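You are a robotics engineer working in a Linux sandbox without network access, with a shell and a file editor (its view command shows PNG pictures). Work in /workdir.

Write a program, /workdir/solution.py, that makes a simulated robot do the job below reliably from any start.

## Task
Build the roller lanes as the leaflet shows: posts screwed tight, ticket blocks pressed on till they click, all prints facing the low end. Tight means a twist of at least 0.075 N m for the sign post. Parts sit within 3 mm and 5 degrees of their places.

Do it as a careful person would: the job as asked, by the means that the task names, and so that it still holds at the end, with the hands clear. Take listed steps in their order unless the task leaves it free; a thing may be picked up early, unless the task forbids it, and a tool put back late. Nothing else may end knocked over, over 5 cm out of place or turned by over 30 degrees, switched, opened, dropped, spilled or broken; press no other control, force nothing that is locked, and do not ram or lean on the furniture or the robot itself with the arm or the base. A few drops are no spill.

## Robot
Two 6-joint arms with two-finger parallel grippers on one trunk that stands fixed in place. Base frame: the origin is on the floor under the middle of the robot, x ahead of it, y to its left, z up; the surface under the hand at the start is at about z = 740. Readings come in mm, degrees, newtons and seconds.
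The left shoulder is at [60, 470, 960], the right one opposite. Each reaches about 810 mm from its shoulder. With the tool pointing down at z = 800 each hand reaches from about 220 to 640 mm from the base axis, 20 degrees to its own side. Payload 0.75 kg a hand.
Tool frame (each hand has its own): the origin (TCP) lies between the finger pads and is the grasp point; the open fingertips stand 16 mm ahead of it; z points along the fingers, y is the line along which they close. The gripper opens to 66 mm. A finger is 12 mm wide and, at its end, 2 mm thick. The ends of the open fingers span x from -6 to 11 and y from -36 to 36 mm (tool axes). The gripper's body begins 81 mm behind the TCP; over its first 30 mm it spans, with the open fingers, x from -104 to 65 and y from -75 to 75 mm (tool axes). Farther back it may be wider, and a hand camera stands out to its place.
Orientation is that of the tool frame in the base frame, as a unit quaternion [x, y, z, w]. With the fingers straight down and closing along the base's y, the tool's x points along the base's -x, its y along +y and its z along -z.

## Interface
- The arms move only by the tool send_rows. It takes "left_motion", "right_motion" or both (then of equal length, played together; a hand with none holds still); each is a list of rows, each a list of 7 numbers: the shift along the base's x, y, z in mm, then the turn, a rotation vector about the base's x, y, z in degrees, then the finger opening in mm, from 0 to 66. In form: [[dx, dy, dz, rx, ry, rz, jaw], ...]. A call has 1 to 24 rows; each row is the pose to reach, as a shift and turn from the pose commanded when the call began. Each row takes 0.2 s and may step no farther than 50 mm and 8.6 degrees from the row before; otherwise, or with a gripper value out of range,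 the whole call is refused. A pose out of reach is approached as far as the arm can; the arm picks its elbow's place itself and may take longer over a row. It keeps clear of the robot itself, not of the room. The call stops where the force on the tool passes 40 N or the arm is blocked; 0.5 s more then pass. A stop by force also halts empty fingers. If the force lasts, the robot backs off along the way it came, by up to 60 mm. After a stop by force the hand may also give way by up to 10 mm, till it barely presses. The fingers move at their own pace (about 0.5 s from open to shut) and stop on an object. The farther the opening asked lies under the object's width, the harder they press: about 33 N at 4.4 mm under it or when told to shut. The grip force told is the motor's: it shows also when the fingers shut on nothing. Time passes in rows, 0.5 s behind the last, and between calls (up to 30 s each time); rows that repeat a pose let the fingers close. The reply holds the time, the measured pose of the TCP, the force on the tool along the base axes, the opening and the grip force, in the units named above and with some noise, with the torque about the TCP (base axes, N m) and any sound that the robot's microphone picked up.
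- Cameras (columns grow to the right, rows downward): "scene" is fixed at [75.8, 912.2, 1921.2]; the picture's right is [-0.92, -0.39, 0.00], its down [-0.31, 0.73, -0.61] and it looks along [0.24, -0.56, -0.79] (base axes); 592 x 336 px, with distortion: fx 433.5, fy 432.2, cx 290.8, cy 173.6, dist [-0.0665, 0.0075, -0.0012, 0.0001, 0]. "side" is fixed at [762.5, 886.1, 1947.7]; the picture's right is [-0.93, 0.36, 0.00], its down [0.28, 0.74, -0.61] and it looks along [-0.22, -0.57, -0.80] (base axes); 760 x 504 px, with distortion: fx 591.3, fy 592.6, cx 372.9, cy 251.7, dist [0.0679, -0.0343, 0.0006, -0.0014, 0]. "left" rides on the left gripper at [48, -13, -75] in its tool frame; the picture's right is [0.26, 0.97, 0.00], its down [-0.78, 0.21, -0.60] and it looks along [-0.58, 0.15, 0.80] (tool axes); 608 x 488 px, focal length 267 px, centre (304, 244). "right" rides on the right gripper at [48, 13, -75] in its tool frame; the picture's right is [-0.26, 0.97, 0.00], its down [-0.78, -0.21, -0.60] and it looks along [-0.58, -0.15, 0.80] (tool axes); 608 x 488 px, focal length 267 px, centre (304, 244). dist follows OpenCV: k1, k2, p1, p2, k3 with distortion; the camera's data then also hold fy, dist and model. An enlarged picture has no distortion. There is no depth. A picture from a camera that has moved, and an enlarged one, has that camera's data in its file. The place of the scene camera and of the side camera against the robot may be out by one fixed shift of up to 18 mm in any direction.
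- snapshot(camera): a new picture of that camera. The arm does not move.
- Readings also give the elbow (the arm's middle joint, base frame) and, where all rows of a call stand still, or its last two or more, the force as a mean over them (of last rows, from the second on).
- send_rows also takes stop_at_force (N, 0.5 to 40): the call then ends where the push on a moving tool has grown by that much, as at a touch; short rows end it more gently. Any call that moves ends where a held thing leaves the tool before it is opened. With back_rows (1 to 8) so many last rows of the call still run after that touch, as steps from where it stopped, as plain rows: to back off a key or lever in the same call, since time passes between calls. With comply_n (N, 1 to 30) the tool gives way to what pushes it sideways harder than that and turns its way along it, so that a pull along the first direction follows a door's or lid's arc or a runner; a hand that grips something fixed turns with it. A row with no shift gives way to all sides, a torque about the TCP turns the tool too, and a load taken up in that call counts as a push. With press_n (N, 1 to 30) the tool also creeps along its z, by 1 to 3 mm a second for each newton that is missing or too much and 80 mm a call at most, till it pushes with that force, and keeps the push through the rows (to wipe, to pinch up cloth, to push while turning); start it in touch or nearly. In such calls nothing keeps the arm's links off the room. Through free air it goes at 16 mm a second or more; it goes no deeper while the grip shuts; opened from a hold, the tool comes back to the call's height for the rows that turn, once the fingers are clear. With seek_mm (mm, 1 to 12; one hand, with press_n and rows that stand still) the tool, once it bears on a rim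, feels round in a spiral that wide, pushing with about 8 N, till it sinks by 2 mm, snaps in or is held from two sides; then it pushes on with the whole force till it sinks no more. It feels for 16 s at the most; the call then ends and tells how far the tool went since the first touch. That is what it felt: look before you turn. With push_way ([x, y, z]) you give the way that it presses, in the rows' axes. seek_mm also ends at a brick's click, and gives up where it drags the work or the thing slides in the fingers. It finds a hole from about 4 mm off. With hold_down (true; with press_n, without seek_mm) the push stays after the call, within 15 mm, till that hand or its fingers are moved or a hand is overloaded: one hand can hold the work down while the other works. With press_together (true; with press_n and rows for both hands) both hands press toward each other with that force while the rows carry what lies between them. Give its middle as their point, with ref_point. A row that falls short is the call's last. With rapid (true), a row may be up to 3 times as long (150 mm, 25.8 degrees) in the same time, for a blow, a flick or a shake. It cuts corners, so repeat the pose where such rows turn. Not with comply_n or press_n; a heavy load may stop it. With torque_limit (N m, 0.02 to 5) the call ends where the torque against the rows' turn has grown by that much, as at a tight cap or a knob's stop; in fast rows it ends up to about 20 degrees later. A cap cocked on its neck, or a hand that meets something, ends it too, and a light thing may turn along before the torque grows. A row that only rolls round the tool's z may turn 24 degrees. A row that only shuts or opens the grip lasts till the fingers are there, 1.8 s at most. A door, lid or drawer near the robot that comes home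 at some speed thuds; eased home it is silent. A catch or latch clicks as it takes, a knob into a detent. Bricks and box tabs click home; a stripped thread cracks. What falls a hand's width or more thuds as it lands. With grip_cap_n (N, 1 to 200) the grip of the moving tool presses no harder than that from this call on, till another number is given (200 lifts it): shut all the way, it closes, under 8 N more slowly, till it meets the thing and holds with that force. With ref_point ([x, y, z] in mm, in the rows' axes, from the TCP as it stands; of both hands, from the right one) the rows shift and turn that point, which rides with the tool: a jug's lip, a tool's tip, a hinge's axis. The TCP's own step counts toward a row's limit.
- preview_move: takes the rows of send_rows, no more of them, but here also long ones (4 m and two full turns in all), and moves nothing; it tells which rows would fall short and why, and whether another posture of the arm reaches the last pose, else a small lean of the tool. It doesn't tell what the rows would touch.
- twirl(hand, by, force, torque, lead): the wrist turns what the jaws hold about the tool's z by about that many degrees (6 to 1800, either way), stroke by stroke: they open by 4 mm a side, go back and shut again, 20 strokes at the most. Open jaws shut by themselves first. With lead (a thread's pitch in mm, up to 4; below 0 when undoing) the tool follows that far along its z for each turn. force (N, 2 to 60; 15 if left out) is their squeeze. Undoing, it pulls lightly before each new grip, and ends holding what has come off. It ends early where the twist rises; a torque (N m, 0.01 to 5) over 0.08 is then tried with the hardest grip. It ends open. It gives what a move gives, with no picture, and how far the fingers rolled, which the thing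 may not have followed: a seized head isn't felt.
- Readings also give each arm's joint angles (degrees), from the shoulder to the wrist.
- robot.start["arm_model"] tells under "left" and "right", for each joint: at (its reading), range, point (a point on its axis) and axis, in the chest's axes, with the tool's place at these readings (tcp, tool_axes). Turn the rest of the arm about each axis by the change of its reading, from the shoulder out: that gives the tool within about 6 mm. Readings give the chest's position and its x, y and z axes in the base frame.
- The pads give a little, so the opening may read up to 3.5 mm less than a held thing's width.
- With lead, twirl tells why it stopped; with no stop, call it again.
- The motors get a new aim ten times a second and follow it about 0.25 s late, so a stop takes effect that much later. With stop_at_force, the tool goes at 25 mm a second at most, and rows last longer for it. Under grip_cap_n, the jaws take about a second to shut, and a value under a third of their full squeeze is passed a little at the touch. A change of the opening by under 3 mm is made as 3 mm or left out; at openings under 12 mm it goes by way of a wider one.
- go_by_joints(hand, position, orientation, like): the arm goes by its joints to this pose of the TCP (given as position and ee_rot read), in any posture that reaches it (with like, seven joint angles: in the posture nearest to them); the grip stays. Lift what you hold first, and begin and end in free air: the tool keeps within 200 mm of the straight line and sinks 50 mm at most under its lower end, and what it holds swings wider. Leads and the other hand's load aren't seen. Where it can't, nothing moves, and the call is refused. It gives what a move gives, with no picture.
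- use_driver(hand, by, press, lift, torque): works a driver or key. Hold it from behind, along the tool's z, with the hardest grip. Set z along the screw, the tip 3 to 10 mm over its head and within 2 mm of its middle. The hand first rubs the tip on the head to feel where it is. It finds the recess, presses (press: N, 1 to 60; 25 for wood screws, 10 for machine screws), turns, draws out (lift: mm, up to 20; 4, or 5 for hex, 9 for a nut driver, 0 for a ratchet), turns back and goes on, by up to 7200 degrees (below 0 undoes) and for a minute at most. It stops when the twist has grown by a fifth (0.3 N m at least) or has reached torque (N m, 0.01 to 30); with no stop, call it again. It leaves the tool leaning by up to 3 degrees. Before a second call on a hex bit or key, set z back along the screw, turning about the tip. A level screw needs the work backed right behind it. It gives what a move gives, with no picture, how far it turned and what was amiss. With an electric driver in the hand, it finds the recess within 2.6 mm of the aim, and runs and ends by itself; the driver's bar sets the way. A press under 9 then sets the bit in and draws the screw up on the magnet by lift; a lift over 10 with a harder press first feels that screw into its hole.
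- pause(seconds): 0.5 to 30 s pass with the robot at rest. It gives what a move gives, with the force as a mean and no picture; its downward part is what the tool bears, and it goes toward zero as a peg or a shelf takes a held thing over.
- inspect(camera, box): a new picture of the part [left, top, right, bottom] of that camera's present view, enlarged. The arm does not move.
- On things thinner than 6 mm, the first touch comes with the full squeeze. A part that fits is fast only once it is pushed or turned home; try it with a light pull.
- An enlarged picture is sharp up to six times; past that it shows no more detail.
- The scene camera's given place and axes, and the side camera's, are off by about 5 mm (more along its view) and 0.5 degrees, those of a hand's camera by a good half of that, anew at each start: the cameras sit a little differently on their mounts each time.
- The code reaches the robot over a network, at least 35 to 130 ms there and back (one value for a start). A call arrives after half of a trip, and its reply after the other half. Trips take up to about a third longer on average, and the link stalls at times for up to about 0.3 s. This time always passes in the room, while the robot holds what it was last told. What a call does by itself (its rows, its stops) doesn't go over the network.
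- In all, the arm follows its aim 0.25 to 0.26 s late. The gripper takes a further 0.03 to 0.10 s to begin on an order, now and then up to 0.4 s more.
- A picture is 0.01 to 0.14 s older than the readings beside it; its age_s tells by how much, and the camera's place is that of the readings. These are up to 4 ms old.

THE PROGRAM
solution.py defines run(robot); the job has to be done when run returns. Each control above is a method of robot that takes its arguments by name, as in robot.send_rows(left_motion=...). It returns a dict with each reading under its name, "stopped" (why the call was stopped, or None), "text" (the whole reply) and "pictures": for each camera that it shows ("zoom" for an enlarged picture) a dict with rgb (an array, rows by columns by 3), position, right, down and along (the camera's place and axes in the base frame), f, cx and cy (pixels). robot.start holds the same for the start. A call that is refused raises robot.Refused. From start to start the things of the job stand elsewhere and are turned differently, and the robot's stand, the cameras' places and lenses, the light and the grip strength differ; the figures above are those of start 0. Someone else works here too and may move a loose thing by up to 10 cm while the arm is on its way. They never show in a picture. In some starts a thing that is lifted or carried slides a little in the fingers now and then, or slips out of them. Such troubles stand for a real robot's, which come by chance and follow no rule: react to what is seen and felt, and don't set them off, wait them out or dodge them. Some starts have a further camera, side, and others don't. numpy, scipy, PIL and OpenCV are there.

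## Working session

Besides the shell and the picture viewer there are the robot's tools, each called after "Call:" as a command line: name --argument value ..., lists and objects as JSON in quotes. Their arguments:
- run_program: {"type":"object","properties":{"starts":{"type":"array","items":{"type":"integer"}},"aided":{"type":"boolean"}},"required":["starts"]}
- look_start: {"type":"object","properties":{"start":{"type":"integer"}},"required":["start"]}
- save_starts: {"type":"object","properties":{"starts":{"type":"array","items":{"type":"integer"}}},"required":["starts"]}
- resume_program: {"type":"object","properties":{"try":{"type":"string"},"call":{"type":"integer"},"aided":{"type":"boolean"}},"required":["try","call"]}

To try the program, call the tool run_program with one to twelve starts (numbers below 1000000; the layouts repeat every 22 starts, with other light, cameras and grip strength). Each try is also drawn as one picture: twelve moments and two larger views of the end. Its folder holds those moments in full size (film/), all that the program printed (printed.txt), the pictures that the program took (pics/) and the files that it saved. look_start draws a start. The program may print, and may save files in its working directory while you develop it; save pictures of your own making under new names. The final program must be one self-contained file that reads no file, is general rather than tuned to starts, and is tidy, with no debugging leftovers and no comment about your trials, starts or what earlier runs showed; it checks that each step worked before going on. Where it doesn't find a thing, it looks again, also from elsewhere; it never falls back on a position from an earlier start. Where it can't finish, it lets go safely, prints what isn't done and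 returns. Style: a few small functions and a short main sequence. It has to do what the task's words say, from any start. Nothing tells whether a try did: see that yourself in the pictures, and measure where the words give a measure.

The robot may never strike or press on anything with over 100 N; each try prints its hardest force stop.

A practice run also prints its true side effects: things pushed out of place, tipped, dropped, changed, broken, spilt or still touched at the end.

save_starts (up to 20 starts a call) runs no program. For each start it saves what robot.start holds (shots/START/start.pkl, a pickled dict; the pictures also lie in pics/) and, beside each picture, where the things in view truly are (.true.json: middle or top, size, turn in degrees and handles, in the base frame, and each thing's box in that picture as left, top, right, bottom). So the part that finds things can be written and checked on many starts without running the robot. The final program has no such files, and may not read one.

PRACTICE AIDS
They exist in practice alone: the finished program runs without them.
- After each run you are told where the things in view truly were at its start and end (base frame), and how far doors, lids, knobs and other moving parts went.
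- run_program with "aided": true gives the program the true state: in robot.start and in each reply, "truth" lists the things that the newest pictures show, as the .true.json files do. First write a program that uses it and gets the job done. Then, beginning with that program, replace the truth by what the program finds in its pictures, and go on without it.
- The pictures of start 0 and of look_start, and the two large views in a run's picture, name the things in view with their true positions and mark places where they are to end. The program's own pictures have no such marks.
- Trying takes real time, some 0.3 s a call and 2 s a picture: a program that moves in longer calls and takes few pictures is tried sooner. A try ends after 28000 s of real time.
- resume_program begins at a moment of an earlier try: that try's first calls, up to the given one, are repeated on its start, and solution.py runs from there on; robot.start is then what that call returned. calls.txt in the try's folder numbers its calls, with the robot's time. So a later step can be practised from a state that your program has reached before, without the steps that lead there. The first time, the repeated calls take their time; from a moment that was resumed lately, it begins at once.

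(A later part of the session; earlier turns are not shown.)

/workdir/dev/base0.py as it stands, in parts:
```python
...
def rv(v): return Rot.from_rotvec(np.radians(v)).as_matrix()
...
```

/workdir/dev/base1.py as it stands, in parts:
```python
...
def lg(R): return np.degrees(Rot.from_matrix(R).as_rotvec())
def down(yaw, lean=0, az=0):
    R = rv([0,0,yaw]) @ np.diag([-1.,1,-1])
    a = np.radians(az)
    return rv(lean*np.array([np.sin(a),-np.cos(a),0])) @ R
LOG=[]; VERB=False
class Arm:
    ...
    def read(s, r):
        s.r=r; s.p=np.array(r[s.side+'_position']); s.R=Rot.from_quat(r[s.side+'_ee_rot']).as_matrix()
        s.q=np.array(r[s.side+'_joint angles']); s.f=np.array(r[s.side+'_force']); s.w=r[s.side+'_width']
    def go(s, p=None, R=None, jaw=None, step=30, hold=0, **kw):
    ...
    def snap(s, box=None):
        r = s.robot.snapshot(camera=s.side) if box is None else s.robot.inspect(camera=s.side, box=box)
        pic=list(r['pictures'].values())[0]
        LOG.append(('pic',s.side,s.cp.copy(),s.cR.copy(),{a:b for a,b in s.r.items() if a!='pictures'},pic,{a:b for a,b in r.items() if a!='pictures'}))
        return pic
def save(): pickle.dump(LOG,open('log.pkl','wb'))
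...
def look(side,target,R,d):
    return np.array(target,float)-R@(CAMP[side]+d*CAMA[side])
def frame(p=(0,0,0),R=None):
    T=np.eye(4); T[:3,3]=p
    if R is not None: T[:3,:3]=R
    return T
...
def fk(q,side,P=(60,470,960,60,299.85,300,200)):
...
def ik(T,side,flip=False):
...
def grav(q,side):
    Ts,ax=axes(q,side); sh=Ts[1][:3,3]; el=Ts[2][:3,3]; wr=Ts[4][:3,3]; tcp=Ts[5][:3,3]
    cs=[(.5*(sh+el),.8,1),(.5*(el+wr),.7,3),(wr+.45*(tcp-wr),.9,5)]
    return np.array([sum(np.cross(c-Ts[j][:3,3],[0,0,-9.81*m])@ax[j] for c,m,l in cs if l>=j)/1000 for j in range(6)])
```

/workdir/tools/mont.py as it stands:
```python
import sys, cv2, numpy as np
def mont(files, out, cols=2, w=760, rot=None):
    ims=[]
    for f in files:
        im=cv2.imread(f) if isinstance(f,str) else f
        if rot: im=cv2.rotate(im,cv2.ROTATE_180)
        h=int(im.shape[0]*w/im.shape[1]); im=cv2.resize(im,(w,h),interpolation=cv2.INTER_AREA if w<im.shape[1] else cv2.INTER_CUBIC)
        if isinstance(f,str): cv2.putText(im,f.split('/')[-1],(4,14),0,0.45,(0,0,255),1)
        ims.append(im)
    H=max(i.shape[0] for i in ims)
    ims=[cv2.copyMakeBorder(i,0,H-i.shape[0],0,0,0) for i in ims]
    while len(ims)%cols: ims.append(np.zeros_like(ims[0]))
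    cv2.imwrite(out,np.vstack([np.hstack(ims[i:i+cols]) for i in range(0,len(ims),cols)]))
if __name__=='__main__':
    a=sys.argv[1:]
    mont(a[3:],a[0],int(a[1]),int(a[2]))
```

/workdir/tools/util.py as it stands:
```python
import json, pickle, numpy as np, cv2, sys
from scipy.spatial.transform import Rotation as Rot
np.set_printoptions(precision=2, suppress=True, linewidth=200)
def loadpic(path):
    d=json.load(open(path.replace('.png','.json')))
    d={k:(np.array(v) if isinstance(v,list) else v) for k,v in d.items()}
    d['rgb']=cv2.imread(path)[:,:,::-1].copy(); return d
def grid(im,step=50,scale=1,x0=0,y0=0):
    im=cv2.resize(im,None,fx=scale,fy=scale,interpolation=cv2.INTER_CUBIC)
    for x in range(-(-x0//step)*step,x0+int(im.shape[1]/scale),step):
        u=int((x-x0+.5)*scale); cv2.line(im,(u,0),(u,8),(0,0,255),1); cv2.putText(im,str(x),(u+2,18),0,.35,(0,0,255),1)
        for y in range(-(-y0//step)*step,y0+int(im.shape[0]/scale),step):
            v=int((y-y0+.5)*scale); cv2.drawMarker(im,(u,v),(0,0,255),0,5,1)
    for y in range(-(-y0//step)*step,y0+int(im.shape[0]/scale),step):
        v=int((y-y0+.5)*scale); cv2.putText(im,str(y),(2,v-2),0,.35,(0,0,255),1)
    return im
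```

View /workdir/tmp/m.png

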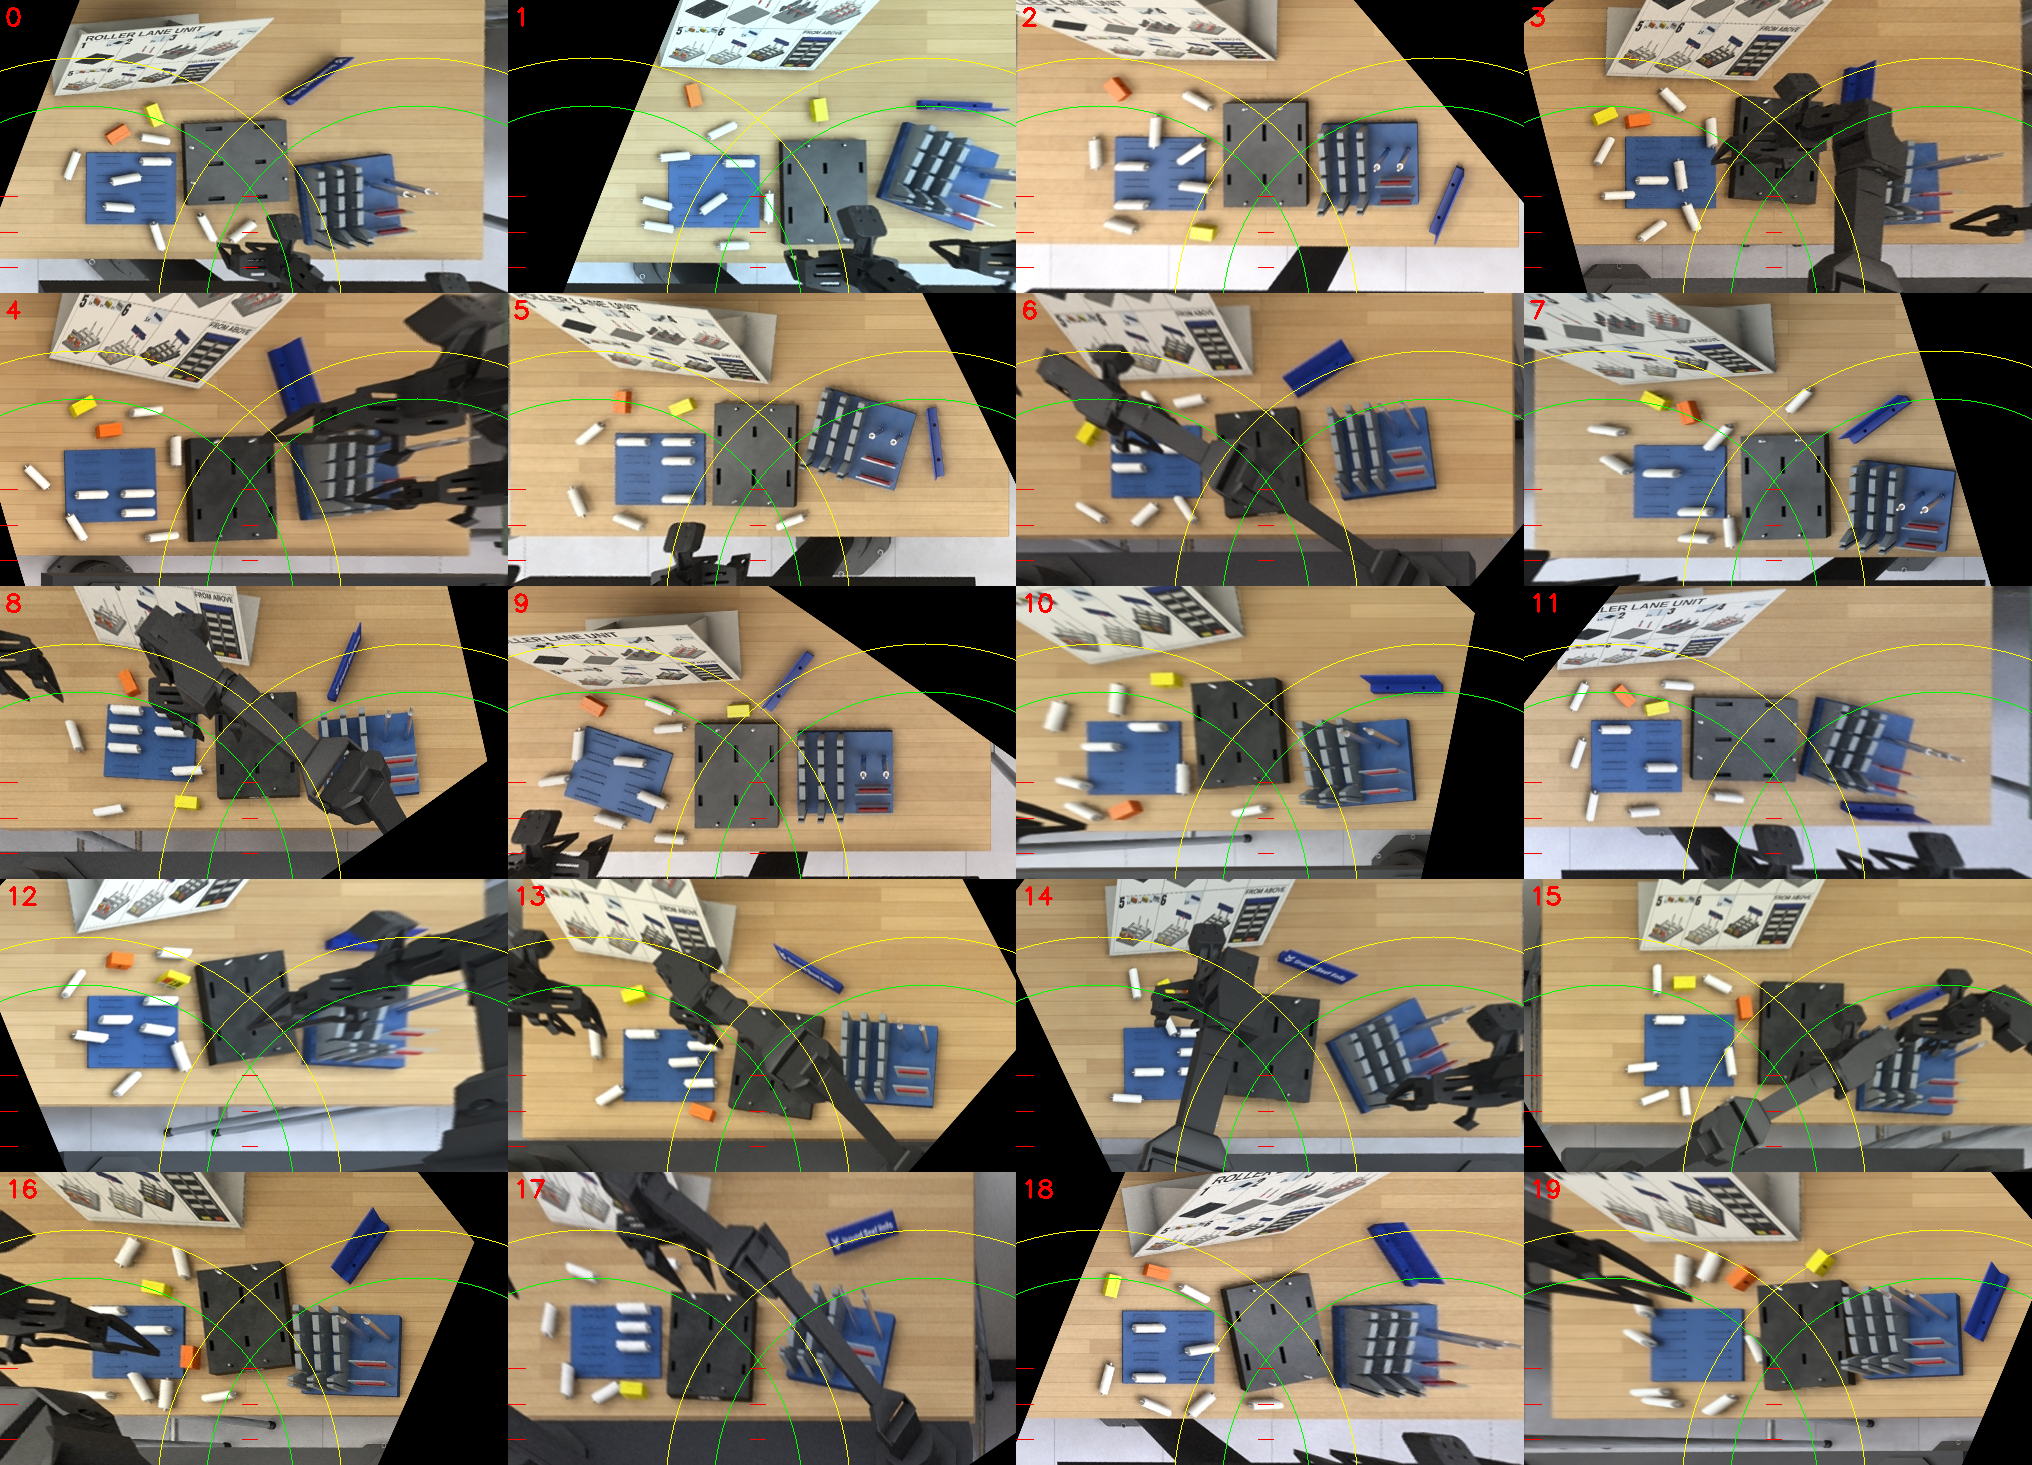

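```bash
cd /workdir; cat dev/base1.py > solution.py; cat >> solution.py <<'EOF'
def run(robot):
    R=Arm(robot,'right'); L=Arm(robot,'left')
    L.go([300,400,1050])
    R.go([430,-150,900],down(0,15,40),hold=2)
    q0=ik(frame(R.cp,R.cR),'right')
    LOG.clear()
    for d in [3]+list(3+np.arange(1,16)*.12)+list(4.8-np.arange(1,25)*.12):
        q=q0+d*np.array([1,1,-1,1,1,1])
        T=fk(q,'right')[-1]; R.go(T[:3,3],T[:3,:3])
    pickle.dump(LOG,open('log1.pkl','wb')); LOG.clear()
    rng=np.random.default_rng(0)
    band=np.array([.3,1.15,.6,.5,.5,.6])
    for k in range(16):
        q=q0+rng.normal(size=6)*(.15 if k%4 else 1.5)
        if k%4==0: q0=q
        T=fk(q,'right')[-1]; R.go(T[:3,3],T[:3,:3])
        rows=[]
        for i,a in enumerate(np.linspace(1.7,.5,10)):
            X=fk(q+band*a*(-1)**i,'right')[-1]
            rows+=[[*map(float,X[:3,3]-T[:3,3]),*map(float,lg(X[:3,:3]@T[:3,:3].T)),66]]*2
        rows+=[[0,0,0,0,0,0,66]]*2
        try: r=robot.send_rows(right_motion=rows)
        except robot.Refused as e: print(e); continue
        R.read(r); LOG.append(('move','right',R.cp.copy(),R.cR.copy(),{a:b for a,b in r.items() if a!='pictures'}))
    pickle.dump(LOG,open('log2.pkl','wb')); LOG.clear()
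    def zoom(A,P,half):
        pic=A.snap(); M=np.array([pic['right'],pic['down'],pic['along']]); c=M@(np.array(P)-pic['position'])
        u=c[:2]/c[2]*pic['f']+[pic['cx'],pic['cy']]; h=half*pic['f']/c[2]
        A.snap([int(max(0,u[0]-h*1.25)),int(max(0,u[1]-h)),int(min(608,u[0]+h*1.25)),int(min(488,u[1]+h))])
    R.go([400,-150,980],down(0))
    for tgt,yaw,d,half in (([378,-150,790],-90,260,110),([378,-150,790],-90,260,50),([450,-330,830],-60,250,75),([340,-340,780],0,230,60),([340,-340,780],-100,250,60),([300,-200,790],20,220,50)):
        Rt=down(yaw,0,0); p=look('right',tgt,Rt,d)+Rt[:,0]*-50; R.go(p,Rt,hold=2); zoom(R,tgt,half)
    R.go([400,-150,980],down(0))
    tgt=[455,-72,765]; Rt=down(30); R.go(look('right',tgt,Rt,170)-30*Rt[:,0],Rt,hold=2); zoom(R,tgt,30)
    R.go([350,-300,1000],down(0))
    tgt=[442,180,765]; Rt=down(-30); L.go(look('left',tgt,Rt,170)-30*Rt[:,0],Rt,hold=2); zoom(L,tgt,30)
    save()
EOF
```

```text
(no output)
```

Call:
run_program --starts '[0]'

```text
start 0: the program ran to its end; ended at 83 s after 101 calls; force stops 0; side effects: none; picture: runs/007_start0/film.png
truly, at the start (base frame, mm): lane deck middle [496.0, 57.0, 756.0], turned 3.0 degrees; side rail middle [378.0, -150.0, 778.0], turned -82.0 degrees; side rail middle [384.0, -200.0, 778.0], turned -82.0 degrees; side rail middle [391.0, -249.0, 778.0], turned -82.0 degrees; roller middle [449.0, 361.0, 758.0], turned 100.0 degrees; roller middle [371.0, 379.0, 757.0], turned -94.0 degrees; roller middle [292.0, 271.0, 754.0], turned -159.0 degrees; roller middle [558.0, 278.0, 751.0], turned -99.0 degrees; roller middle [315.0, 132.0, 751.0], turned 27.0 degrees; roller middle [303.0, 34.0, 751.0], turned -51.0 degrees; roller middle [485.0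, 506.0, 751.0], turned 159.0 degrees; roller middle [498.0, 278.0, 757.0], turned -90.0 degrees; front stop middle [318.0, -345.0, 774.0], turned -82.0 degrees; front stop middle [368.0, -338.0, 774.0], turned -82.0 degrees; header sign middle [720.0, -166.0, 765.0], turned 127.0 degrees; sign post middle [439.0, -304.0, 815.0], turned -82.0 degrees
truly, at the end (base frame, mm): lane deck middle [496.0, 57.0, 756.0], turned 3.0 degrees; side rail middle [378.0, -150.0, 778.0], turned -82.0 degrees; side rail middle [384.0, -200.0, 778.0], turned -82.0 degrees; side rail middle [391.0, -249.0, 778.0], turned -82.0 degrees; roller middle [449.0, 361.0, 758.0], turned 100.0 degrees; roller middle [371.0, 379.0, 757.0], turned -94.0 degrees; roller middle [292.0, 271.0, 754.0], turned -159.0 degrees; roller middle [558.0, 278.0, 751.0], turned -99.0 degrees; roller middle [315.0, 132.0, 751.0], turned 27.0 degrees; roller middle [303.0, 34.0, 751.0], turned -51.0 degrees; roller middle [485.0, 506.0, 751.0], turned 159.0 degrees; roller middle [498.0, 278.0, 757.0], turned -90.0 degrees; front stop middle [318.0, -345.0, 774.0], turned -82.0 degrees; front stop middle [368.0, -338.0, 774.0], turned -82.0 degrees; header sign middle [720.0, -166.0, 765.0], turned 127.0 degrees; sign post middle [439.0, -304.0, 815.0], turned -82.0 degrees
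row 3 steps farther than a row can; nothing moved
row 3 steps farther than a row can; nothing moved
row 3 steps farther than a row can; nothing moved
row 3 steps farther than a row can; nothing moved
row 3 steps farther than a row can; nothing moved
row 3 steps farther than a row can; nothing moved
row 3 steps farther than a row can; nothing moved
row 3 steps farther than a row can; nothing moved
row 3 steps farther than a row can; nothing moved
row 3 steps farther than a row can; nothing moved
row 3 steps farther than a row can; nothing moved
row 3 steps farther than a row can; nothing moved
row 3 steps farther than a row can; nothing moved
row 3 steps farther than a row can; nothing moved
row 3 steps farther than a row can; nothing moved
row 3 steps farther than a row can; nothing moved
```

```bash
cd /workdir; cat > tools/t5.py <<'EOF'
import sys; sys.path.insert(0,'/workdir/tools')
from util import *; from kin0 import *
for n in '12':
  L=pickle.load(open(sys.argv[1]+f'/log{n}.pkl','rb'))
  for i,l in enumerate(L):
    side=l[1]; r=l[4]; q=np.delete(r[side+'_joint angles'],2); q2=ik(frame(r[side+'_position'],Rot.from_quat(r[side+'_ee_rot']).as_matrix()),side); c=ik(frame(l[2],l[3]),side)
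    if n=='1' or i%2: print(c-q,np.array(r[side+'_position'])-l[2],r[side+'_force'],r[side+'_torque'])
  print()
EOF
python3 tools/t5.py runs/007_start0;  python3 tools/mont.py tmp/m.png 3 608 runs/007_start0/pics/*zoom.png
```

```text
[ 0.06  1.53 -1.6   0.08  0.47  0.03] [-3.   -4.75  5.25] [-7.3, -7.1, -0.4] [0.07, -0.19, -0.01]
[ 0.18  1.55 -1.62 -0.6   0.59  0.25] [-3.82 -4.11  4.89] [-7.0, -6.2, -1.4] [0.08, -0.19, -0.01]
[ 0.3   1.47 -1.64 -0.48  0.61  0.37] [-3.13 -4.87  4.24] [-6.6, -7.3, -0.2] [0.01, -0.08, 0.05]
[ 0.22  1.49 -1.76 -0.36  0.73  0.39] [-3.23 -5.23  4.78] [-7.7, -6.8, -1.0] [0.02, -0.02, 0.02]
[ 0.34  1.31 -1.48 -0.34  0.45  0.51] [-2.54 -5.38  4.13] [-6.5, -6.5, 0.7] [0.05, -0.13, 0.05]
[ 0.36  1.33 -1.4  -0.22  0.47  0.53] [-2.13 -5.14  4.27] [-7.6, -7.1, -0.8] [0.14, -0.17, 0.0]
[ 0.18  1.35 -1.52 -0.1   0.59  0.35] [-2.53 -4.59  4.21] [-6.2, -4.8, -0.5] [-0.05, 0.0, 0.06]
[ 0.3   1.37 -1.44 -0.08  0.31  0.47] [-2.32 -6.04  4.55] [-6.6, -7.4, -1.3] [0.1, -0.17, 0.05]
[ 0.22  1.39 -1.56  0.04  0.43  0.49] [-2.11 -5.59  4.59] [-6.1, -6.5, -0.6] [0.06, -0.12, 0.05]
[ 0.34  1.41 -1.58 -0.54  0.35  0.71] [-3.29 -4.84  4.73] [-7.5, -7.0, -1.5] [0.11, -0.18, -0.03]
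[ 0.36  1.43 -1.6  -0.42  0.47  0.83] [-2.57 -5.48  4.68] [-7.4, -8.4, -1.7] [0.07, -0.11, 0.02]
[ 0.38  1.55 -1.72 -0.3   0.59  0.95] [-2.34 -6.03  4.21] [-7.0, -7.6, -1.6] [0.03, -0.05, 0.04]
[ 0.3   1.37 -1.44 -0.18  0.31  0.17] [-2.71 -5.17  4.65] [-5.9, -7.2, -0.2] [0.05, -0.17, 0.03]
[ 0.32  1.49 -1.56 -0.06  0.43  0.19] [-2.18 -5.6   5.09] [-5.5, -6.0, -0.9] [0.1, -0.13, 0.02]
[ 0.14  1.51 -1.68  0.06  0.55  0.11] [-2.64 -5.44  5.13] [-5.8, -6.8, 0.0] [-0.01, 0.01, 0.03]
[ 0.26  1.33 -1.4  -0.02  0.27  0.23] [-1.8  -5.77  4.47] [-7.0, -7.1, -1.4] [0.03, -0.18, 0.02]
[ 0.14  1.21 -1.28 -0.14  0.05  0.11] [-3.14 -4.94  4.03] [-6.9, -6.6, -0.7] [0.1, -0.23, -0.01]
[ 0.02  1.09 -1.16 -0.26  0.23 -0.01] [-2.88 -3.3   3.79] [1.8, 1.9, 1.6] [-0.14, 0.18, -0.02]
[-0.    0.97 -1.04 -0.38  0.21 -0.03] [-3.31 -2.57  3.35] [-1.3, 0.2, 0.7] [-0.07, 0.06, -0.04]
[ 0.08  0.85 -0.92 -0.5   0.09  0.05] [-3.24 -2.43  2.91] [0.7, 1.8, 1.2] [-0.09, 0.09, -0.03]
[ 0.16  0.73 -0.8  -0.62  0.37  0.83] [-1.87 -1.68  2.58] [3.1, 4.2, 2.6] [-0.19, 0.13, 0.04]
[ 0.14  0.61 -0.68 -0.74  0.25  0.71] [-2.59 -0.84  2.03] [2.9, 4.3, 1.6] [-0.09, -0.02, 0.0]
[ 0.12  0.49 -0.66 -0.36  0.43  0.59] [-1.61 -1.19  1.09] [3.8, 3.5, 0.9] [-0.05, 0.08, 0.01]
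[-0.    0.37 -0.54 -0.48  0.31  0.27] [-2.32 -0.34  0.65] [3.0, 4.3, 0.9] [-0.01, -0.09, 0.02]
[ 0.08  0.25 -1.02 -0.6   0.49  0.45] [-3.53 -1.79 -2.49] [5.4, 5.8, 0.8] [-0.07, 0.15, -0.01]
[ 0.16  0.03 -0.9  -0.72  0.37  0.63] [-2.93 -2.34 -2.93] [4.2, 5.5, -0.5] [-0.06, 0.03, -0.03]
[ 0.14  0.01 -0.78 -0.74  0.55  0.51] [-2.74 -1.88 -3.87] [5.9, 7.2, 0.1] [-0.11, 0.17, 0.02]
[ 0.12 -0.21 -0.76 -0.86  0.43  0.39] [-3.03 -1.23 -4.22] [4.7, 4.7, -1.1] [0.03, 0.05, -0.01]
[ 0.2  -0.33 -0.54 -0.98  0.31  0.57] [-2.83 -1.47 -4.46] [3.1, 4.8, -1.6] [0.11, -0.09, -0.02]
[ 0.08 -0.45 -0.42 -0.9   0.19  0.45] [-3.22 -0.91 -5.01] [5.7, 6.9, -0.6] [-0.04, 0.16, -0.04]
[ 0.16 -0.57 -0.4  -0.82  0.07  0.43] [-2.8  -1.15 -6.05] [7.5, 6.6, -1.3] [-0.03, 0.08, -0.04]
[ 0.04 -0.69 -0.58 -0.64  0.25  0.31] [-3.58 -1.88 -8.1 ] [7.4, 8.1, -0.8] [-0.1, 0.18, 0.0]
[ 0.12 -0.81 -0.56 -0.76  0.23  0.19] [-3.36 -1.81 -8.84] [7.3, 9.0, -3.0] [-0.07, 0.15, -0.05]
[ 0.1  -0.83 -0.44 -0.88  0.11  0.17] [-3.84 -1.15 -9.19] [7.1, 7.7, -1.6] [0.0, 0.09, -0.03]
[ 0.08 -0.85 -0.52 -0.8  -0.01  0.65] [-4.51 -1.58 -9.13] [8.3, 7.4, -1.1] [-0.1, 0.18, 0.0]
[ 0.16 -0.97 -0.4  -0.92 -0.13  0.73] [-4.17 -1.8  -9.48] [6.3, 6.0, -1.9] [0.0, 0.09, -0.04]
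[ 0.14 -0.99 -0.28 -0.84 -0.25  0.71] [-3.93 -1.53 -9.43] [7.2, 7.1, -1.0] [-0.09, 0.16, -0.03]
[ 0.12 -1.01 -0.26 -0.96 -0.37  0.69] [-3.99 -2.05 -9.68] [5.9, 6.0, -1.3] [-0.03, 0.1, -0.03]
[ 0.1  -0.83 -0.44 -0.58  0.11  0.57] [-3.54 -1.98 -8.92] [7.8, 7.6, -1.9] [-0.09, 0.17, -0.04]
[ 0.08 -0.85 -0.42 -0.7  -0.01  0.45] [-3.49 -1.7  -9.07] [8.4, 7.9, -1.5] [-0.13, 0.2, -0.01]

[ 0.44 -0.52 -0.74 -1.15  0.07  0.88] [-3.73 -3.9  -8.46] [5.3, 4.7, -2.0] [-0.06, 0.16, -0.07]
[ 0.41 -0.51 -0.85 -0.46  0.46  0.62] [-1.53 -4.42 -8.15] [6.2, 5.3, -1.4] [-0.08, 0.02, 0.01]
[ 0.45 -0.56 -1.17 -0.97  0.11  0.95] [ -4.66  -5.42 -11.12] [3.1, 1.7, -2.7] [-0.13, 0.18, -0.01]
[ 0.5  -0.41 -1.11 -0.69  0.49  0.6 ] [-2.23 -5.67 -9.19] [0.3, -0.5, -3.2] [0.15, -0.09, 0.0]
[ 0.41  1.11 -0.65 -0.75  0.09  0.79] [-0.8  -2.54  6.68] [0.4, -0.9, 1.8] [-0.11, 0.2, -0.01]
[ 0.54  1.25 -0.82 -1.19  0.48  0.89] [-0.29 -2.37  6.93] [-3.0, -2.8, 0.6] [0.13, -0.07, -0.02]
[ 0.42  0.42 -0.85 -0.93  0.42  0.72] [-1.25 -3.64 -0.2 ] [4.7, 4.8, -0.3] [-0.11, 0.19, -0.02]
[ 0.37  0.36 -0.95 -0.95  0.21  0.84] [-2.62 -4.44 -1.47] [-0.8, -1.1, -2.0] [0.14, -0.17, 0.06]
```

View /workdir/tmp/m.png

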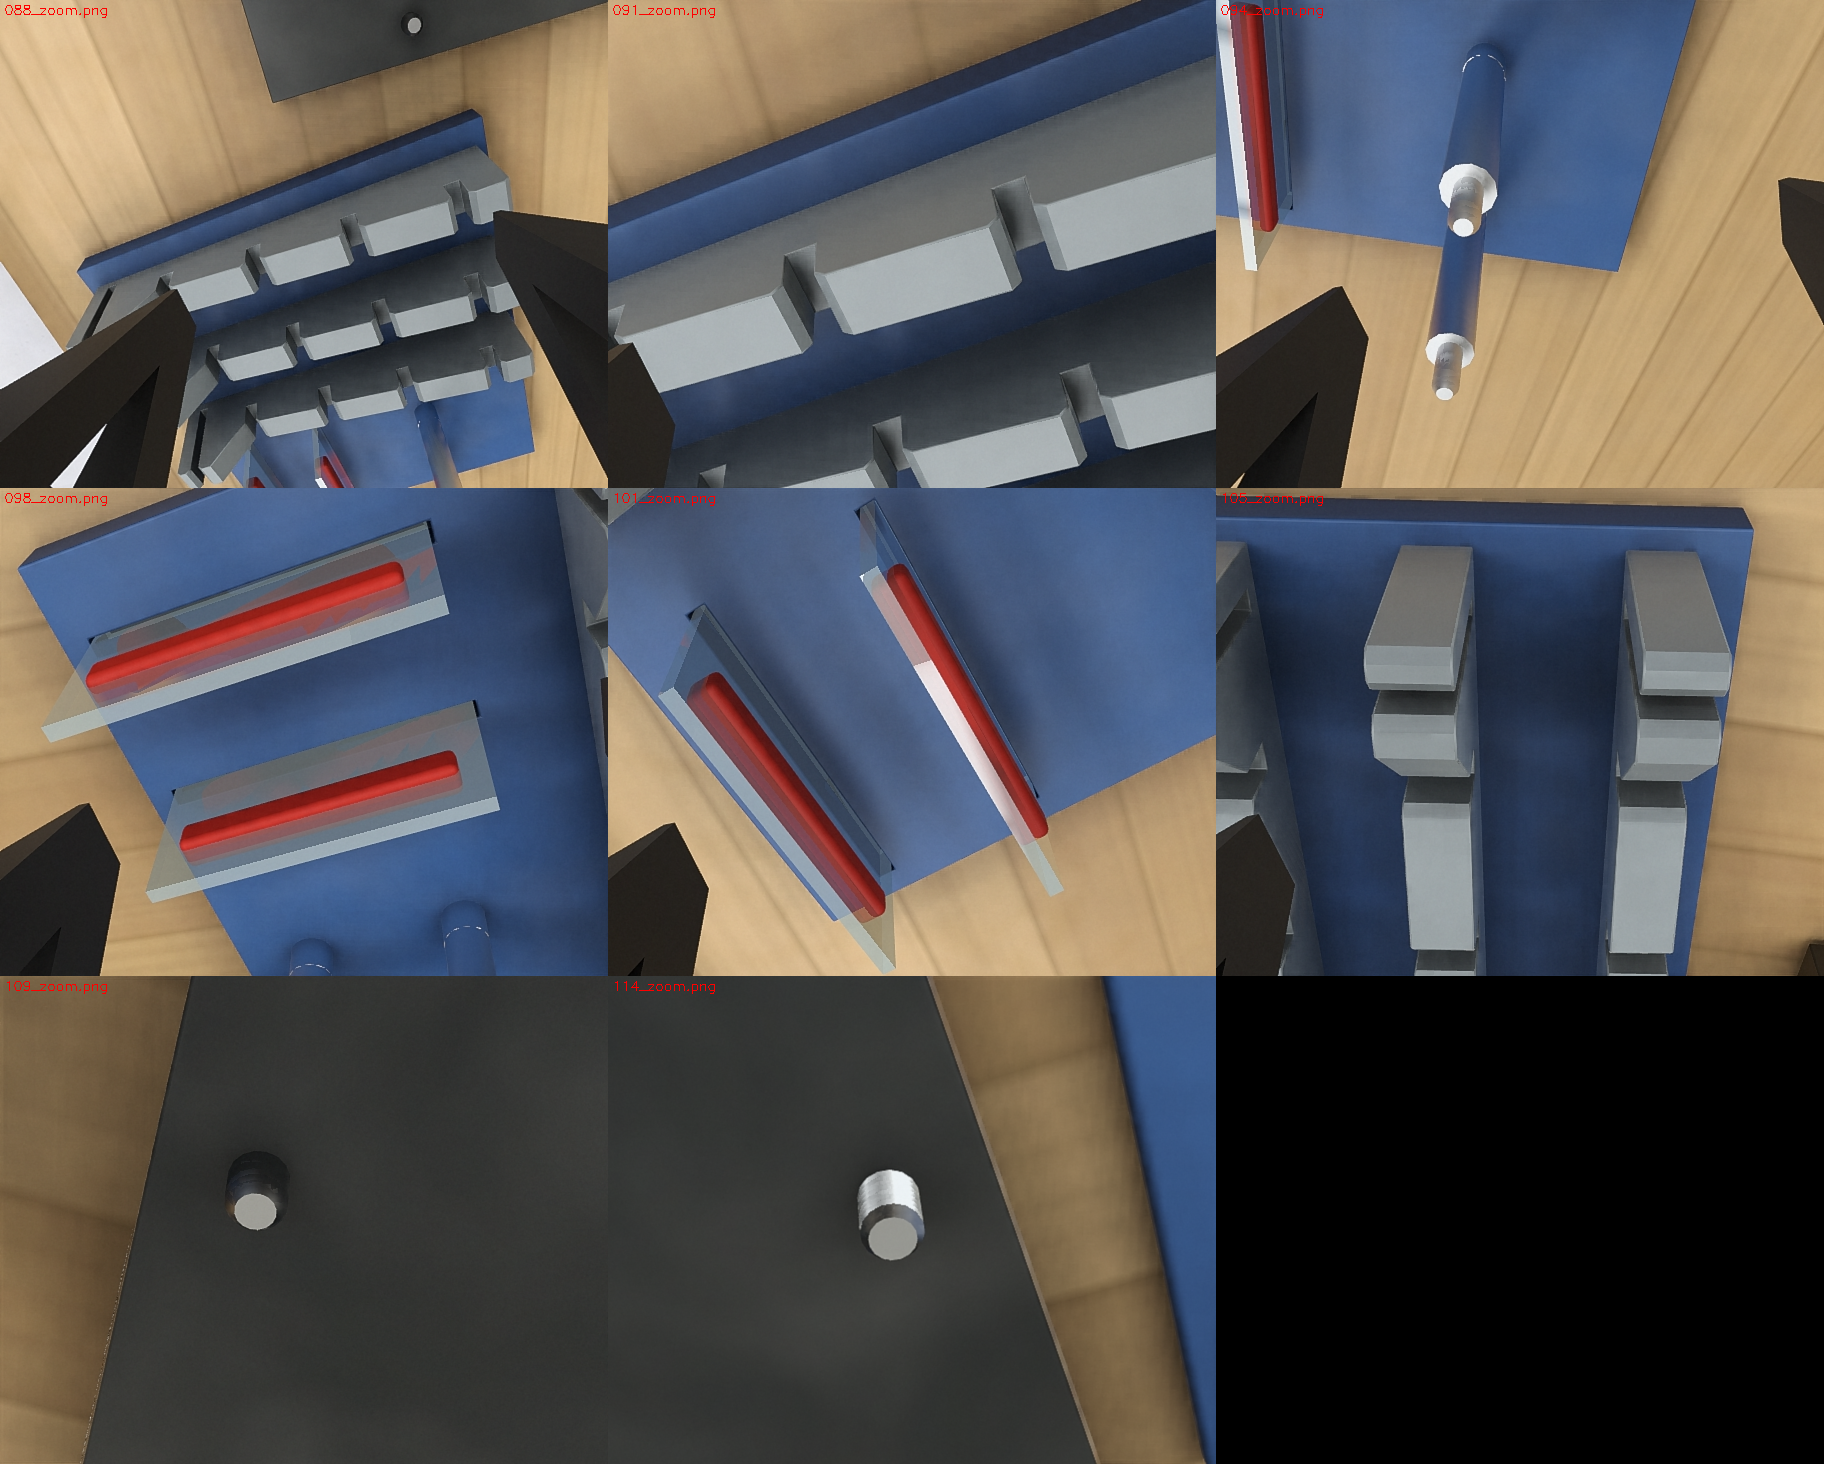

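```bash
cd /workdir; cat > tools/t7.py <<'EOF'
import sys; sys.path.insert(0,'/workdir/tools')
from util import *; from kin0 import *
from scipy.optimize import least_squares
allq=[]
for s in (0,2):
  L=pickle.load(open(f'runs/005_start{s}/log.pkl','rb')); st=pickle.load(open(f'shots/{s}/start.pkl','rb'))
  for side in ('left','right'):
    D=[]; prev=np.delete(st[side+'_joint angles'],2)
    for l in L:
        if l[0]!='move' or l[1]!=side: continue
        r=l[4]; q=np.delete(r[side+'_joint angles'],2); allq.append((side,q,r))
        if np.linalg.norm(l[2]-200*l[3][:,2]-[60,470 if side=='left' else -470,960])<590 and abs(q[4])>35: D.append((l[2],l[3],q,q-prev,grav(q,side),np.array(r[side+'_force']),np.array(r[side+'_torque'])))
        prev=q
    def f(p,raw=False):
        o=[]
        for cp,cR,q,dq,g,F,M in D:
            c=ik(frame(cp+p[:3],cR@rv(p[3:6])),side); 
            o.append(c-q-p[6:12]*g-p[12:18]*np.tanh(dq/2))
        o=np.array(o)
        return o if raw else np.r_[o.ravel()/.2,p[6:12]/1]
    p=least_squares(f,np.zeros(18),loss='soft_l1').x
    R0=Rot.from_quat(st[side+'_ee_rot']).as_matrix()
    print(s,side,p[:3],p[3:6],'tilt0',lg(R0.T@np.diag([-1.,1,-1])),'sag',p[6:12],'band',p[12:],'res',f(p,True).std(0))
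def f(p):
    return np.concatenate([fk(q,side,p)[-1][:3,3]-r[side+'_position'] for side,q,r in allq]+[fk(q,side,p)[2][:3,3]-r[side+'_elbow'] for side,q,r in allq])
r=least_squares(f,[60,470,960,60,300,300,200]); print(r.x,r.fun.std())
EOF
python3 tools/t7.py
```

```text
0 left [-0.69  0.69  7.37] [ 0.61 -0.64  0.  ] tilt0 [ 0.46 -0.46  0.  ] sag [-0.   -0.23  0.03 -0.82 -0.39  0.  ] band [0.19 1.28 0.4  0.11 0.23 0.22] res [0.08 0.43 0.33 0.16 0.28 0.17]
0 right [-0.45 -0.82  9.42] [-1.17 -0.69 -0.01] tilt0 [-0.8  -0.46  0.11] sag [ 0.   -0.17 -0.07 -1.24 -0.86  0.  ] band [0.2  1.13 0.58 0.08 0.09 0.16] res [0.15 0.2  0.32 0.14 0.32 0.22]
2 left [ 0.78 -0.46  5.35] [ 0.5  -0.84  0.04] tilt0 [ 0.23 -0.57  0.11] sag [ 0.   -0.14 -0.18 -1.34  0.3   0.  ] band [0.14 1.17 0.6  0.06 0.3  0.07] res [0.13 0.3  0.34 0.17 0.26 0.23]
2 right [-0.92 -1.03  9.9 ] [-1.1  -0.65  0.04] tilt0 [-0.57 -0.34  0.  ] sag [-0.   -0.19 -0.06 -0.43 -0.32 -0.  ] band [0.23 1.13 0.4  0.16 0.15 0.22] res [0.16 0.22 0.28 0.18 0.27 0.24]
[ 59.96 470.04 959.98  59.62 300.01 299.95 199.73] 0.2871803739040468
```

```bash
cd /workdir; mkdir -p src; cat > src/a_geom.py <<'EOF'
"""Builds the roller lane unit with two soft arms, guided by the hand cameras.

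Lengths are in mm, angles in degrees, poses are 4x4 matrices in the base frame.
"""
import itertools

import cv2
import numpy as np
from scipy.optimize import least_squares
from scipy.spatial import ConvexHull
from scipy.spatial.transform import Rotation

TABLE = 740.0
UP = np.array([0.0, 0.0, 1.0])


class Trouble(Exception):
    """A step did not work out."""


# ---------------------------------------------------------------- geometry

def turn(vector):
    return Rotation.from_rotvec(np.radians(vector)).as_matrix()


def turn_of(matrix):
    return np.degrees(Rotation.from_matrix(matrix[..., :3, :3]).as_rotvec())


def pose(place=(0, 0, 0), by=(0, 0, 0)):
    """A pose from a place and a rotation vector or matrix."""
    result = np.eye(4)
    result[:3, 3] = place
    result[:3, :3] = by if np.ndim(by) == 2 else turn(by)
    return result


def flat(x, y, z, yaw=0.0):
    return pose((x, y, z), (0, 0, yaw))


def yaw_of(where):
    return np.degrees(np.arctan2(where[1, 0], where[0, 0]))


def inverse(where):
    return pose(-where[:3, :3].T @ where[:3, 3], where[:3, :3].T)


def carry(where, points):
    return np.asarray(points, float) @ where[:3, :3].T + where[:3, 3]


def shifted(where, by):
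    return pose(where[:3, 3] + by, where[:3, :3])


def step_of(where):
    return np.r_[where[:3, 3], turn_of(where)]


def stepped(where, step):
    return where @ pose(step[:3], step[3:])


def between(a, b, share):
    return pose(a[:3, 3] + share * (b[:3, 3] - a[:3, 3]), turn(share * turn_of(b @ inverse(a))) @ a[:3, :3])


def length(vector):
    return np.linalg.norm(vector, axis=-1)


def unit(vector):
    return np.asarray(vector) / np.maximum(length(vector), 1e-9)[..., None]


def angle(a, b):
    return np.degrees(np.arccos(np.clip(unit(a) @ unit(b), -1, 1)))


def about(point, vector):
    """A turn about an axis through a point, to put in front of a pose."""
    return pose(point, vector) @ pose(-np.asarray(point, float))


def pointing(place, heading, lean=0.0, toward=0.0):
    """A tool pose: fingers down, camera looking along heading, fingers leaning toward a bearing."""
    upright = turn((0, 0, heading)) @ np.diag([-1.0, 1.0, -1.0])
    return pose(place, turn(turn((0, 0, toward)) @ [0, -lean, 0]) @ upright)


EOF
cat > src/d_arm.py <<'EOF'
# ---------------------------------------------------------------- arms

ELBOW, FOREARM, HAND = np.array([59.55, 0.0, 300.0]), 300.0, 199.7
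FRICTION = np.array([0.18, 1.1, 0.45, 0.15, 0.22, 0.2])
REACH = 594.0


def spin(axis, degrees):
    c, s = np.cos(np.radians(degrees)), np.sin(np.radians(degrees))
    return np.array([[c, 0, s], [0, 1, 0], [-s, 0, c]] if axis == "y" else [[c, -s, 0], [s, c, 0], [0, 0, 1]])


class Arm:
    """One arm: its kinematics, its calibration and moves that allow for sag and friction."""

    def __init__(self, robot, side):
        self.robot, self.side = robot, side
        self.sign = 1 if side == "left" else -1
        self.shoulder = np.array([60.0, 470.0 * self.sign, 960.0])
        self.offsets, self.mount_error, self.mounts = np.zeros(6), np.eye(4), []
        self.band, self.slack = FRICTION.copy(), np.array([0, -0.6, 0, 0, 0, 0.0])
        self.take(robot.start)
        self.aim = self.read + self.sag(self.read) + self.band * self.slack
        self.jaw = 66.0

    def chain(self, q):
        """The tool's pose, the joints' axes and points on them."""
        base = spin("z", -self.sign * q[0])
        elbow = self.shoulder + base @ spin("y", q[1]) @ ELBOW
        fore = base @ spin("y", q[1] + q[2])
        wrist = elbow + FOREARM * fore[:, 2]
        hand = fore @ spin("z", -self.sign * q[3]) @ spin("y", q[4])
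        tool = pose(wrist + HAND * hand[:, 2], hand @ spin("z", -self.sign * q[5]))
        axes = [-self.sign * UP, base[:, 1], base[:, 1], -self.sign * fore[:, 2], hand[:, 1], -self.sign * hand[:, 2]]
        return tool, np.array(axes), np.array([self.shoulder, self.shoulder, elbow, wrist, wrist, wrist])

    def forward(self, q):
        return self.chain(q)[0]

    def jacobian(self, q):
        tool, axes, points = self.chain(q)
        return np.vstack([np.radians(np.cross(axes, tool[:3, 3] - points).T), axes.T])

    def stretch(self, tool):
        return length(tool[:3, 3] - HAND * tool[:3, 2] - self.shoulder)

    def joints(self, tool):
        x, y, z = tool[:3, 3] - HAND * tool[:3, 2] - self.shoulder
        upper, kink = length(ELBOW), np.arctan2(ELBOW[0], ELBOW[2])
        bend = np.arccos(np.clip((x * x + y * y + z * z - upper ** 2 - FOREARM ** 2) / (2 * upper * FOREARM), -1, 1))
        lift = np.arctan2(np.hypot(x, y), z) - np.arctan2(FOREARM * np.sin(bend), upper + FOREARM * np.cos(bend))
        bearing = np.arctan2(y, x)
        rest = (spin("z", np.degrees(bearing)) @ spin("y", np.degrees(lift + bend))).T @ tool[:3, :3]
        return np.degrees([-self.sign * bearing, lift - kink, bend + kink,
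                           -self.sign * np.arctan2(rest[1, 2], rest[0, 2]), np.arccos(np.clip(rest[2, 2], -1, 1)),
                           -self.sign * np.arctan2(rest[2, 1], -rest[2, 0])])

    def reaches(self, tool, spare=0.0):
        if not 200 < self.stretch(tool) < REACH - spare:
            return False
        q = self.joints(tool) - self.offsets
        return -60 < q[1] < 66 and abs(q[3]) < 100 and 18 < q[4] < 119 and abs(q[5]) < 170 - spare

    def sag(self, q):
        _, _, points = self.chain(q)
        elbow, wrist = length(points[2:4, :2] - self.shoulder[:2])
        return np.array([0, -0.0028 * wrist - 0.0002 * elbow, -0.001 * (wrist - elbow), 0, 0, 0])

    def take(self, reply):
        self.reply, self.width = reply, reply[self.side + "_width"]
        self.force = np.array(reply[self.side + "_force"])
        q = np.delete(reply[self.side + "_joint angles"], 2)
        told = pose(reply[self.side + "_position"], Rotation.from_quat(reply[self.side + "_ee_rot"]).as_matrix())
        model, weight = self.forward(q), np.repeat([10.0, 14.0], 3)
        miss = np.r_[told[:3, 3] - model[:3, 3], turn_of(told @ inverse(model))]
        jac = self.jacobian(q) * weight[:, None]
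        self.read = q + np.linalg.solve(jac.T @ jac + np.eye(6) / 0.04 ** 2, jac.T @ (miss * weight))

    @property
    def tool(self):
        return self.forward(self.read + self.offsets)

    def send(self, aims, **options):
        """Plays joint aims as rows; tells whether all of them ran."""
        aims = list(aims)
        while aims:
            start = last = self.forward(self.aim)
            rows = []
            while aims and len(rows) < 22:
                self.aim = aims.pop(0)
                goal = self.forward(self.aim)
                parts = int(max(length(goal[:3, 3] - last[:3, 3]) / 48, length(turn_of(goal @ inverse(last))) / 8.3)) + 1
                for k in range(1, parts + 1):
                    row = between(last, goal, k / parts)
                    rows.append([*map(float, row[:3, 3] - start[:3, 3]), *map(float, turn_of(row @ inverse(start))),
                                 float(self.jaw)])
                last = goal
            self.take(self.robot.send_rows(**{self.side + "_motion": rows}, **options))
            if self.reply["stopped"]:
                self.slack = np.zeros(6)
                self.aim = self.read + self.sag(self.read)
                return False
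        return True

    def follow(self, path, free=True, **options):
        """Follows true joint angles; in free air the end reading corrects the account of the aim."""
        before, last, slack, aims = self.read, self.read, self.slack, []
        for q in path:
            q = q - self.offsets
            slack = np.clip(slack + (q - last) / 0.06, -1, 1)
            aims.append(q + self.sag(q) + self.band * slack)
            last = q
        ran = self.send(aims, **options)
        if ran:
            self.slack = slack
        if ran and free:
            loose = np.clip((self.aim - self.read - self.sag(self.read)) / self.band, -1, 1)
            self.slack = np.where((abs(self.read - before) > 0.12) & (abs(slack) > 0.99), slack, loose)
            self.aim = self.read + self.sag(self.read) + self.band * self.slack
        return ran

    def line(self, goal, pace=25.0, **options):
        start = self.tool
        rows = max(length(goal[:3, 3] - start[:3, 3]) / pace, length(turn_of(goal @ inverse(start))) / 6)
        return self.follow([self.joints(between(start, goal, s)) for s in eased(rows)], **options)

    def swing(self, goal, pace=35.0):
        start, end = self.read + self.offsets, self.joints(goal)
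        marks = [self.forward(start + s * (end - start)) for s in np.linspace(0, 1, 6)]
        rows = sum(max(length(b[:3, 3] - a[:3, 3]) / pace, length(turn_of(b @ inverse(a))) / 7.5)
                   for a, b in zip(marks, marks[1:]))
        return self.follow([start + s * (end - start) for s in eased(rows)])

    def miss(self, goal, point=(0, 0, 0)):
        return carry(goal, point) - carry(self.tool, point)

    def settle(self, goal, within=0.7, point=(0, 0, 0), tries=8):
        """Nudges the arm till a point that rides with the tool is at its goal."""
        for _ in range(tries):
            if length(self.miss(goal, point)) < within and length(turn_of(goal @ inverse(self.tool))) < 0.8:
                return True
            self.follow([self.joints(goal)])
        return False

    def grip(self, jaw, **options):
        self.jaw = float(np.clip(jaw, 0, 66))
        self.send([self.aim], **options)


def eased(rows):
    """Shares of a move, with a soft start and end."""
    if rows <= 0.3:
        return [1.0]
    count = int(np.ceil(rows)) + 2
    speed = np.minimum(np.minimum(np.arange(1, count + 1) / 2, np.arange(count, 0, -1) / 3), 1)
    return np.cumsum(speed) / speed.sum()


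EOF
cat > dev/common.py <<'EOF'
import pickle, time
np.set_printoptions(precision=2, suppress=True, linewidth=200)
LOG=[]
def slim(r): return {a:b for a,b in r.items() if a!='pictures'}
def snap(A,box=None,tag=''):
    r=A.robot.snapshot(camera=A.side) if box is None else A.robot.inspect(camera=A.side,box=[int(b) for b in box])
    pic=list(r['pictures'].values())[0]
    LOG.append(dict(kind='pic',side=A.side,read=A.read.copy(),width=A.width,pic=pic,tag=tag,r=slim(A.reply))); return pic
CAMP={'left':np.array([48.,-13,-75]),'right':np.array([48.,13,-75])}
def viewpose(A,target,heading,lean,toward,d,off=18):
    T=pointing((0,0,0),heading,lean,toward); a=np.array([-np.sin(np.radians(off)),A.sign*.08,np.cos(np.radians(off))])
    return shifted(T,np.array(target,float)-T[:3,:3]@(CAMP[A.side]+d*a))
def save(): pickle.dump(LOG,open('log.pkl','wb'))
def truth(robot,name): return [t for t in robot.start['truth'] if t['name']==name]
EOF
cat > dev/e1.py <<'EOF'
def run(robot):
    L,R=Arm(robot,'left'),Arm(robot,'right')
    rng=np.random.default_rng(2)
    c=truth(robot,'lane deck')[0]['centre']
    for A in (L,R): A.swing(pointing((300,A.sign*420,1050),0))
    for A in (L,R):
        sg=A.sign; views=[]
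        while len(views)<10:
            h=rng.uniform(-200,70)*sg
            T=viewpose(A,[c[0]+rng.uniform(-50,50),c[1]+rng.uniform(-50,50),757],h,rng.uniform(0,35),-sg*rng.uniform(-20,110),rng.uniform(230,400))
            if T[2,3]>920 and A.reaches(T,8) and T[0,3]<600: views.append((A.joints(T)[5],T))
        views.sort(key=lambda v:v[0])
        for _,T in views:
            q0=A.read; A.swing(T); e=[length(A.miss(T))]; LOG.append(dict(kind='move',side=A.side,q0=q0,want=A.joints(T),got=A.read,slack=A.slack))
            for i in range(5):
                A.follow([A.joints(T)]); e.append(length(A.miss(T)))
            snap(A,tag='deck')
            T2=shifted(T,[0,0,-15]); d=[]
            for k in range(1,6):
                G=shifted(T,[0,0,-3*k]); A.follow([A.joints(G)]); d.append(length(A.miss(G)[:2]))
            print(A.side[0],np.round(e,1),np.round(d,1))
        A.swing(pointing((330,sg*520,1000),0,0,0))
        for j in (66,44,30,22,12,0):
            A.grip(j); A.grip(j); snap(A,tag='jaw')
        A.grip(66)
        A.swing(pointing((300,A.sign*420,1050),0))
    save()
EOF
cat > build.sh <<'EOF'
#!/bin/bash
cd /workdir
cat src/*.py "$@" > solution.py
python3 -m py_compile solution.py && rm -rf __pycache__
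EOF
chmod +x build.sh; ./build.sh dev/common.py dev/e1.py
```

```text
(no output)
```

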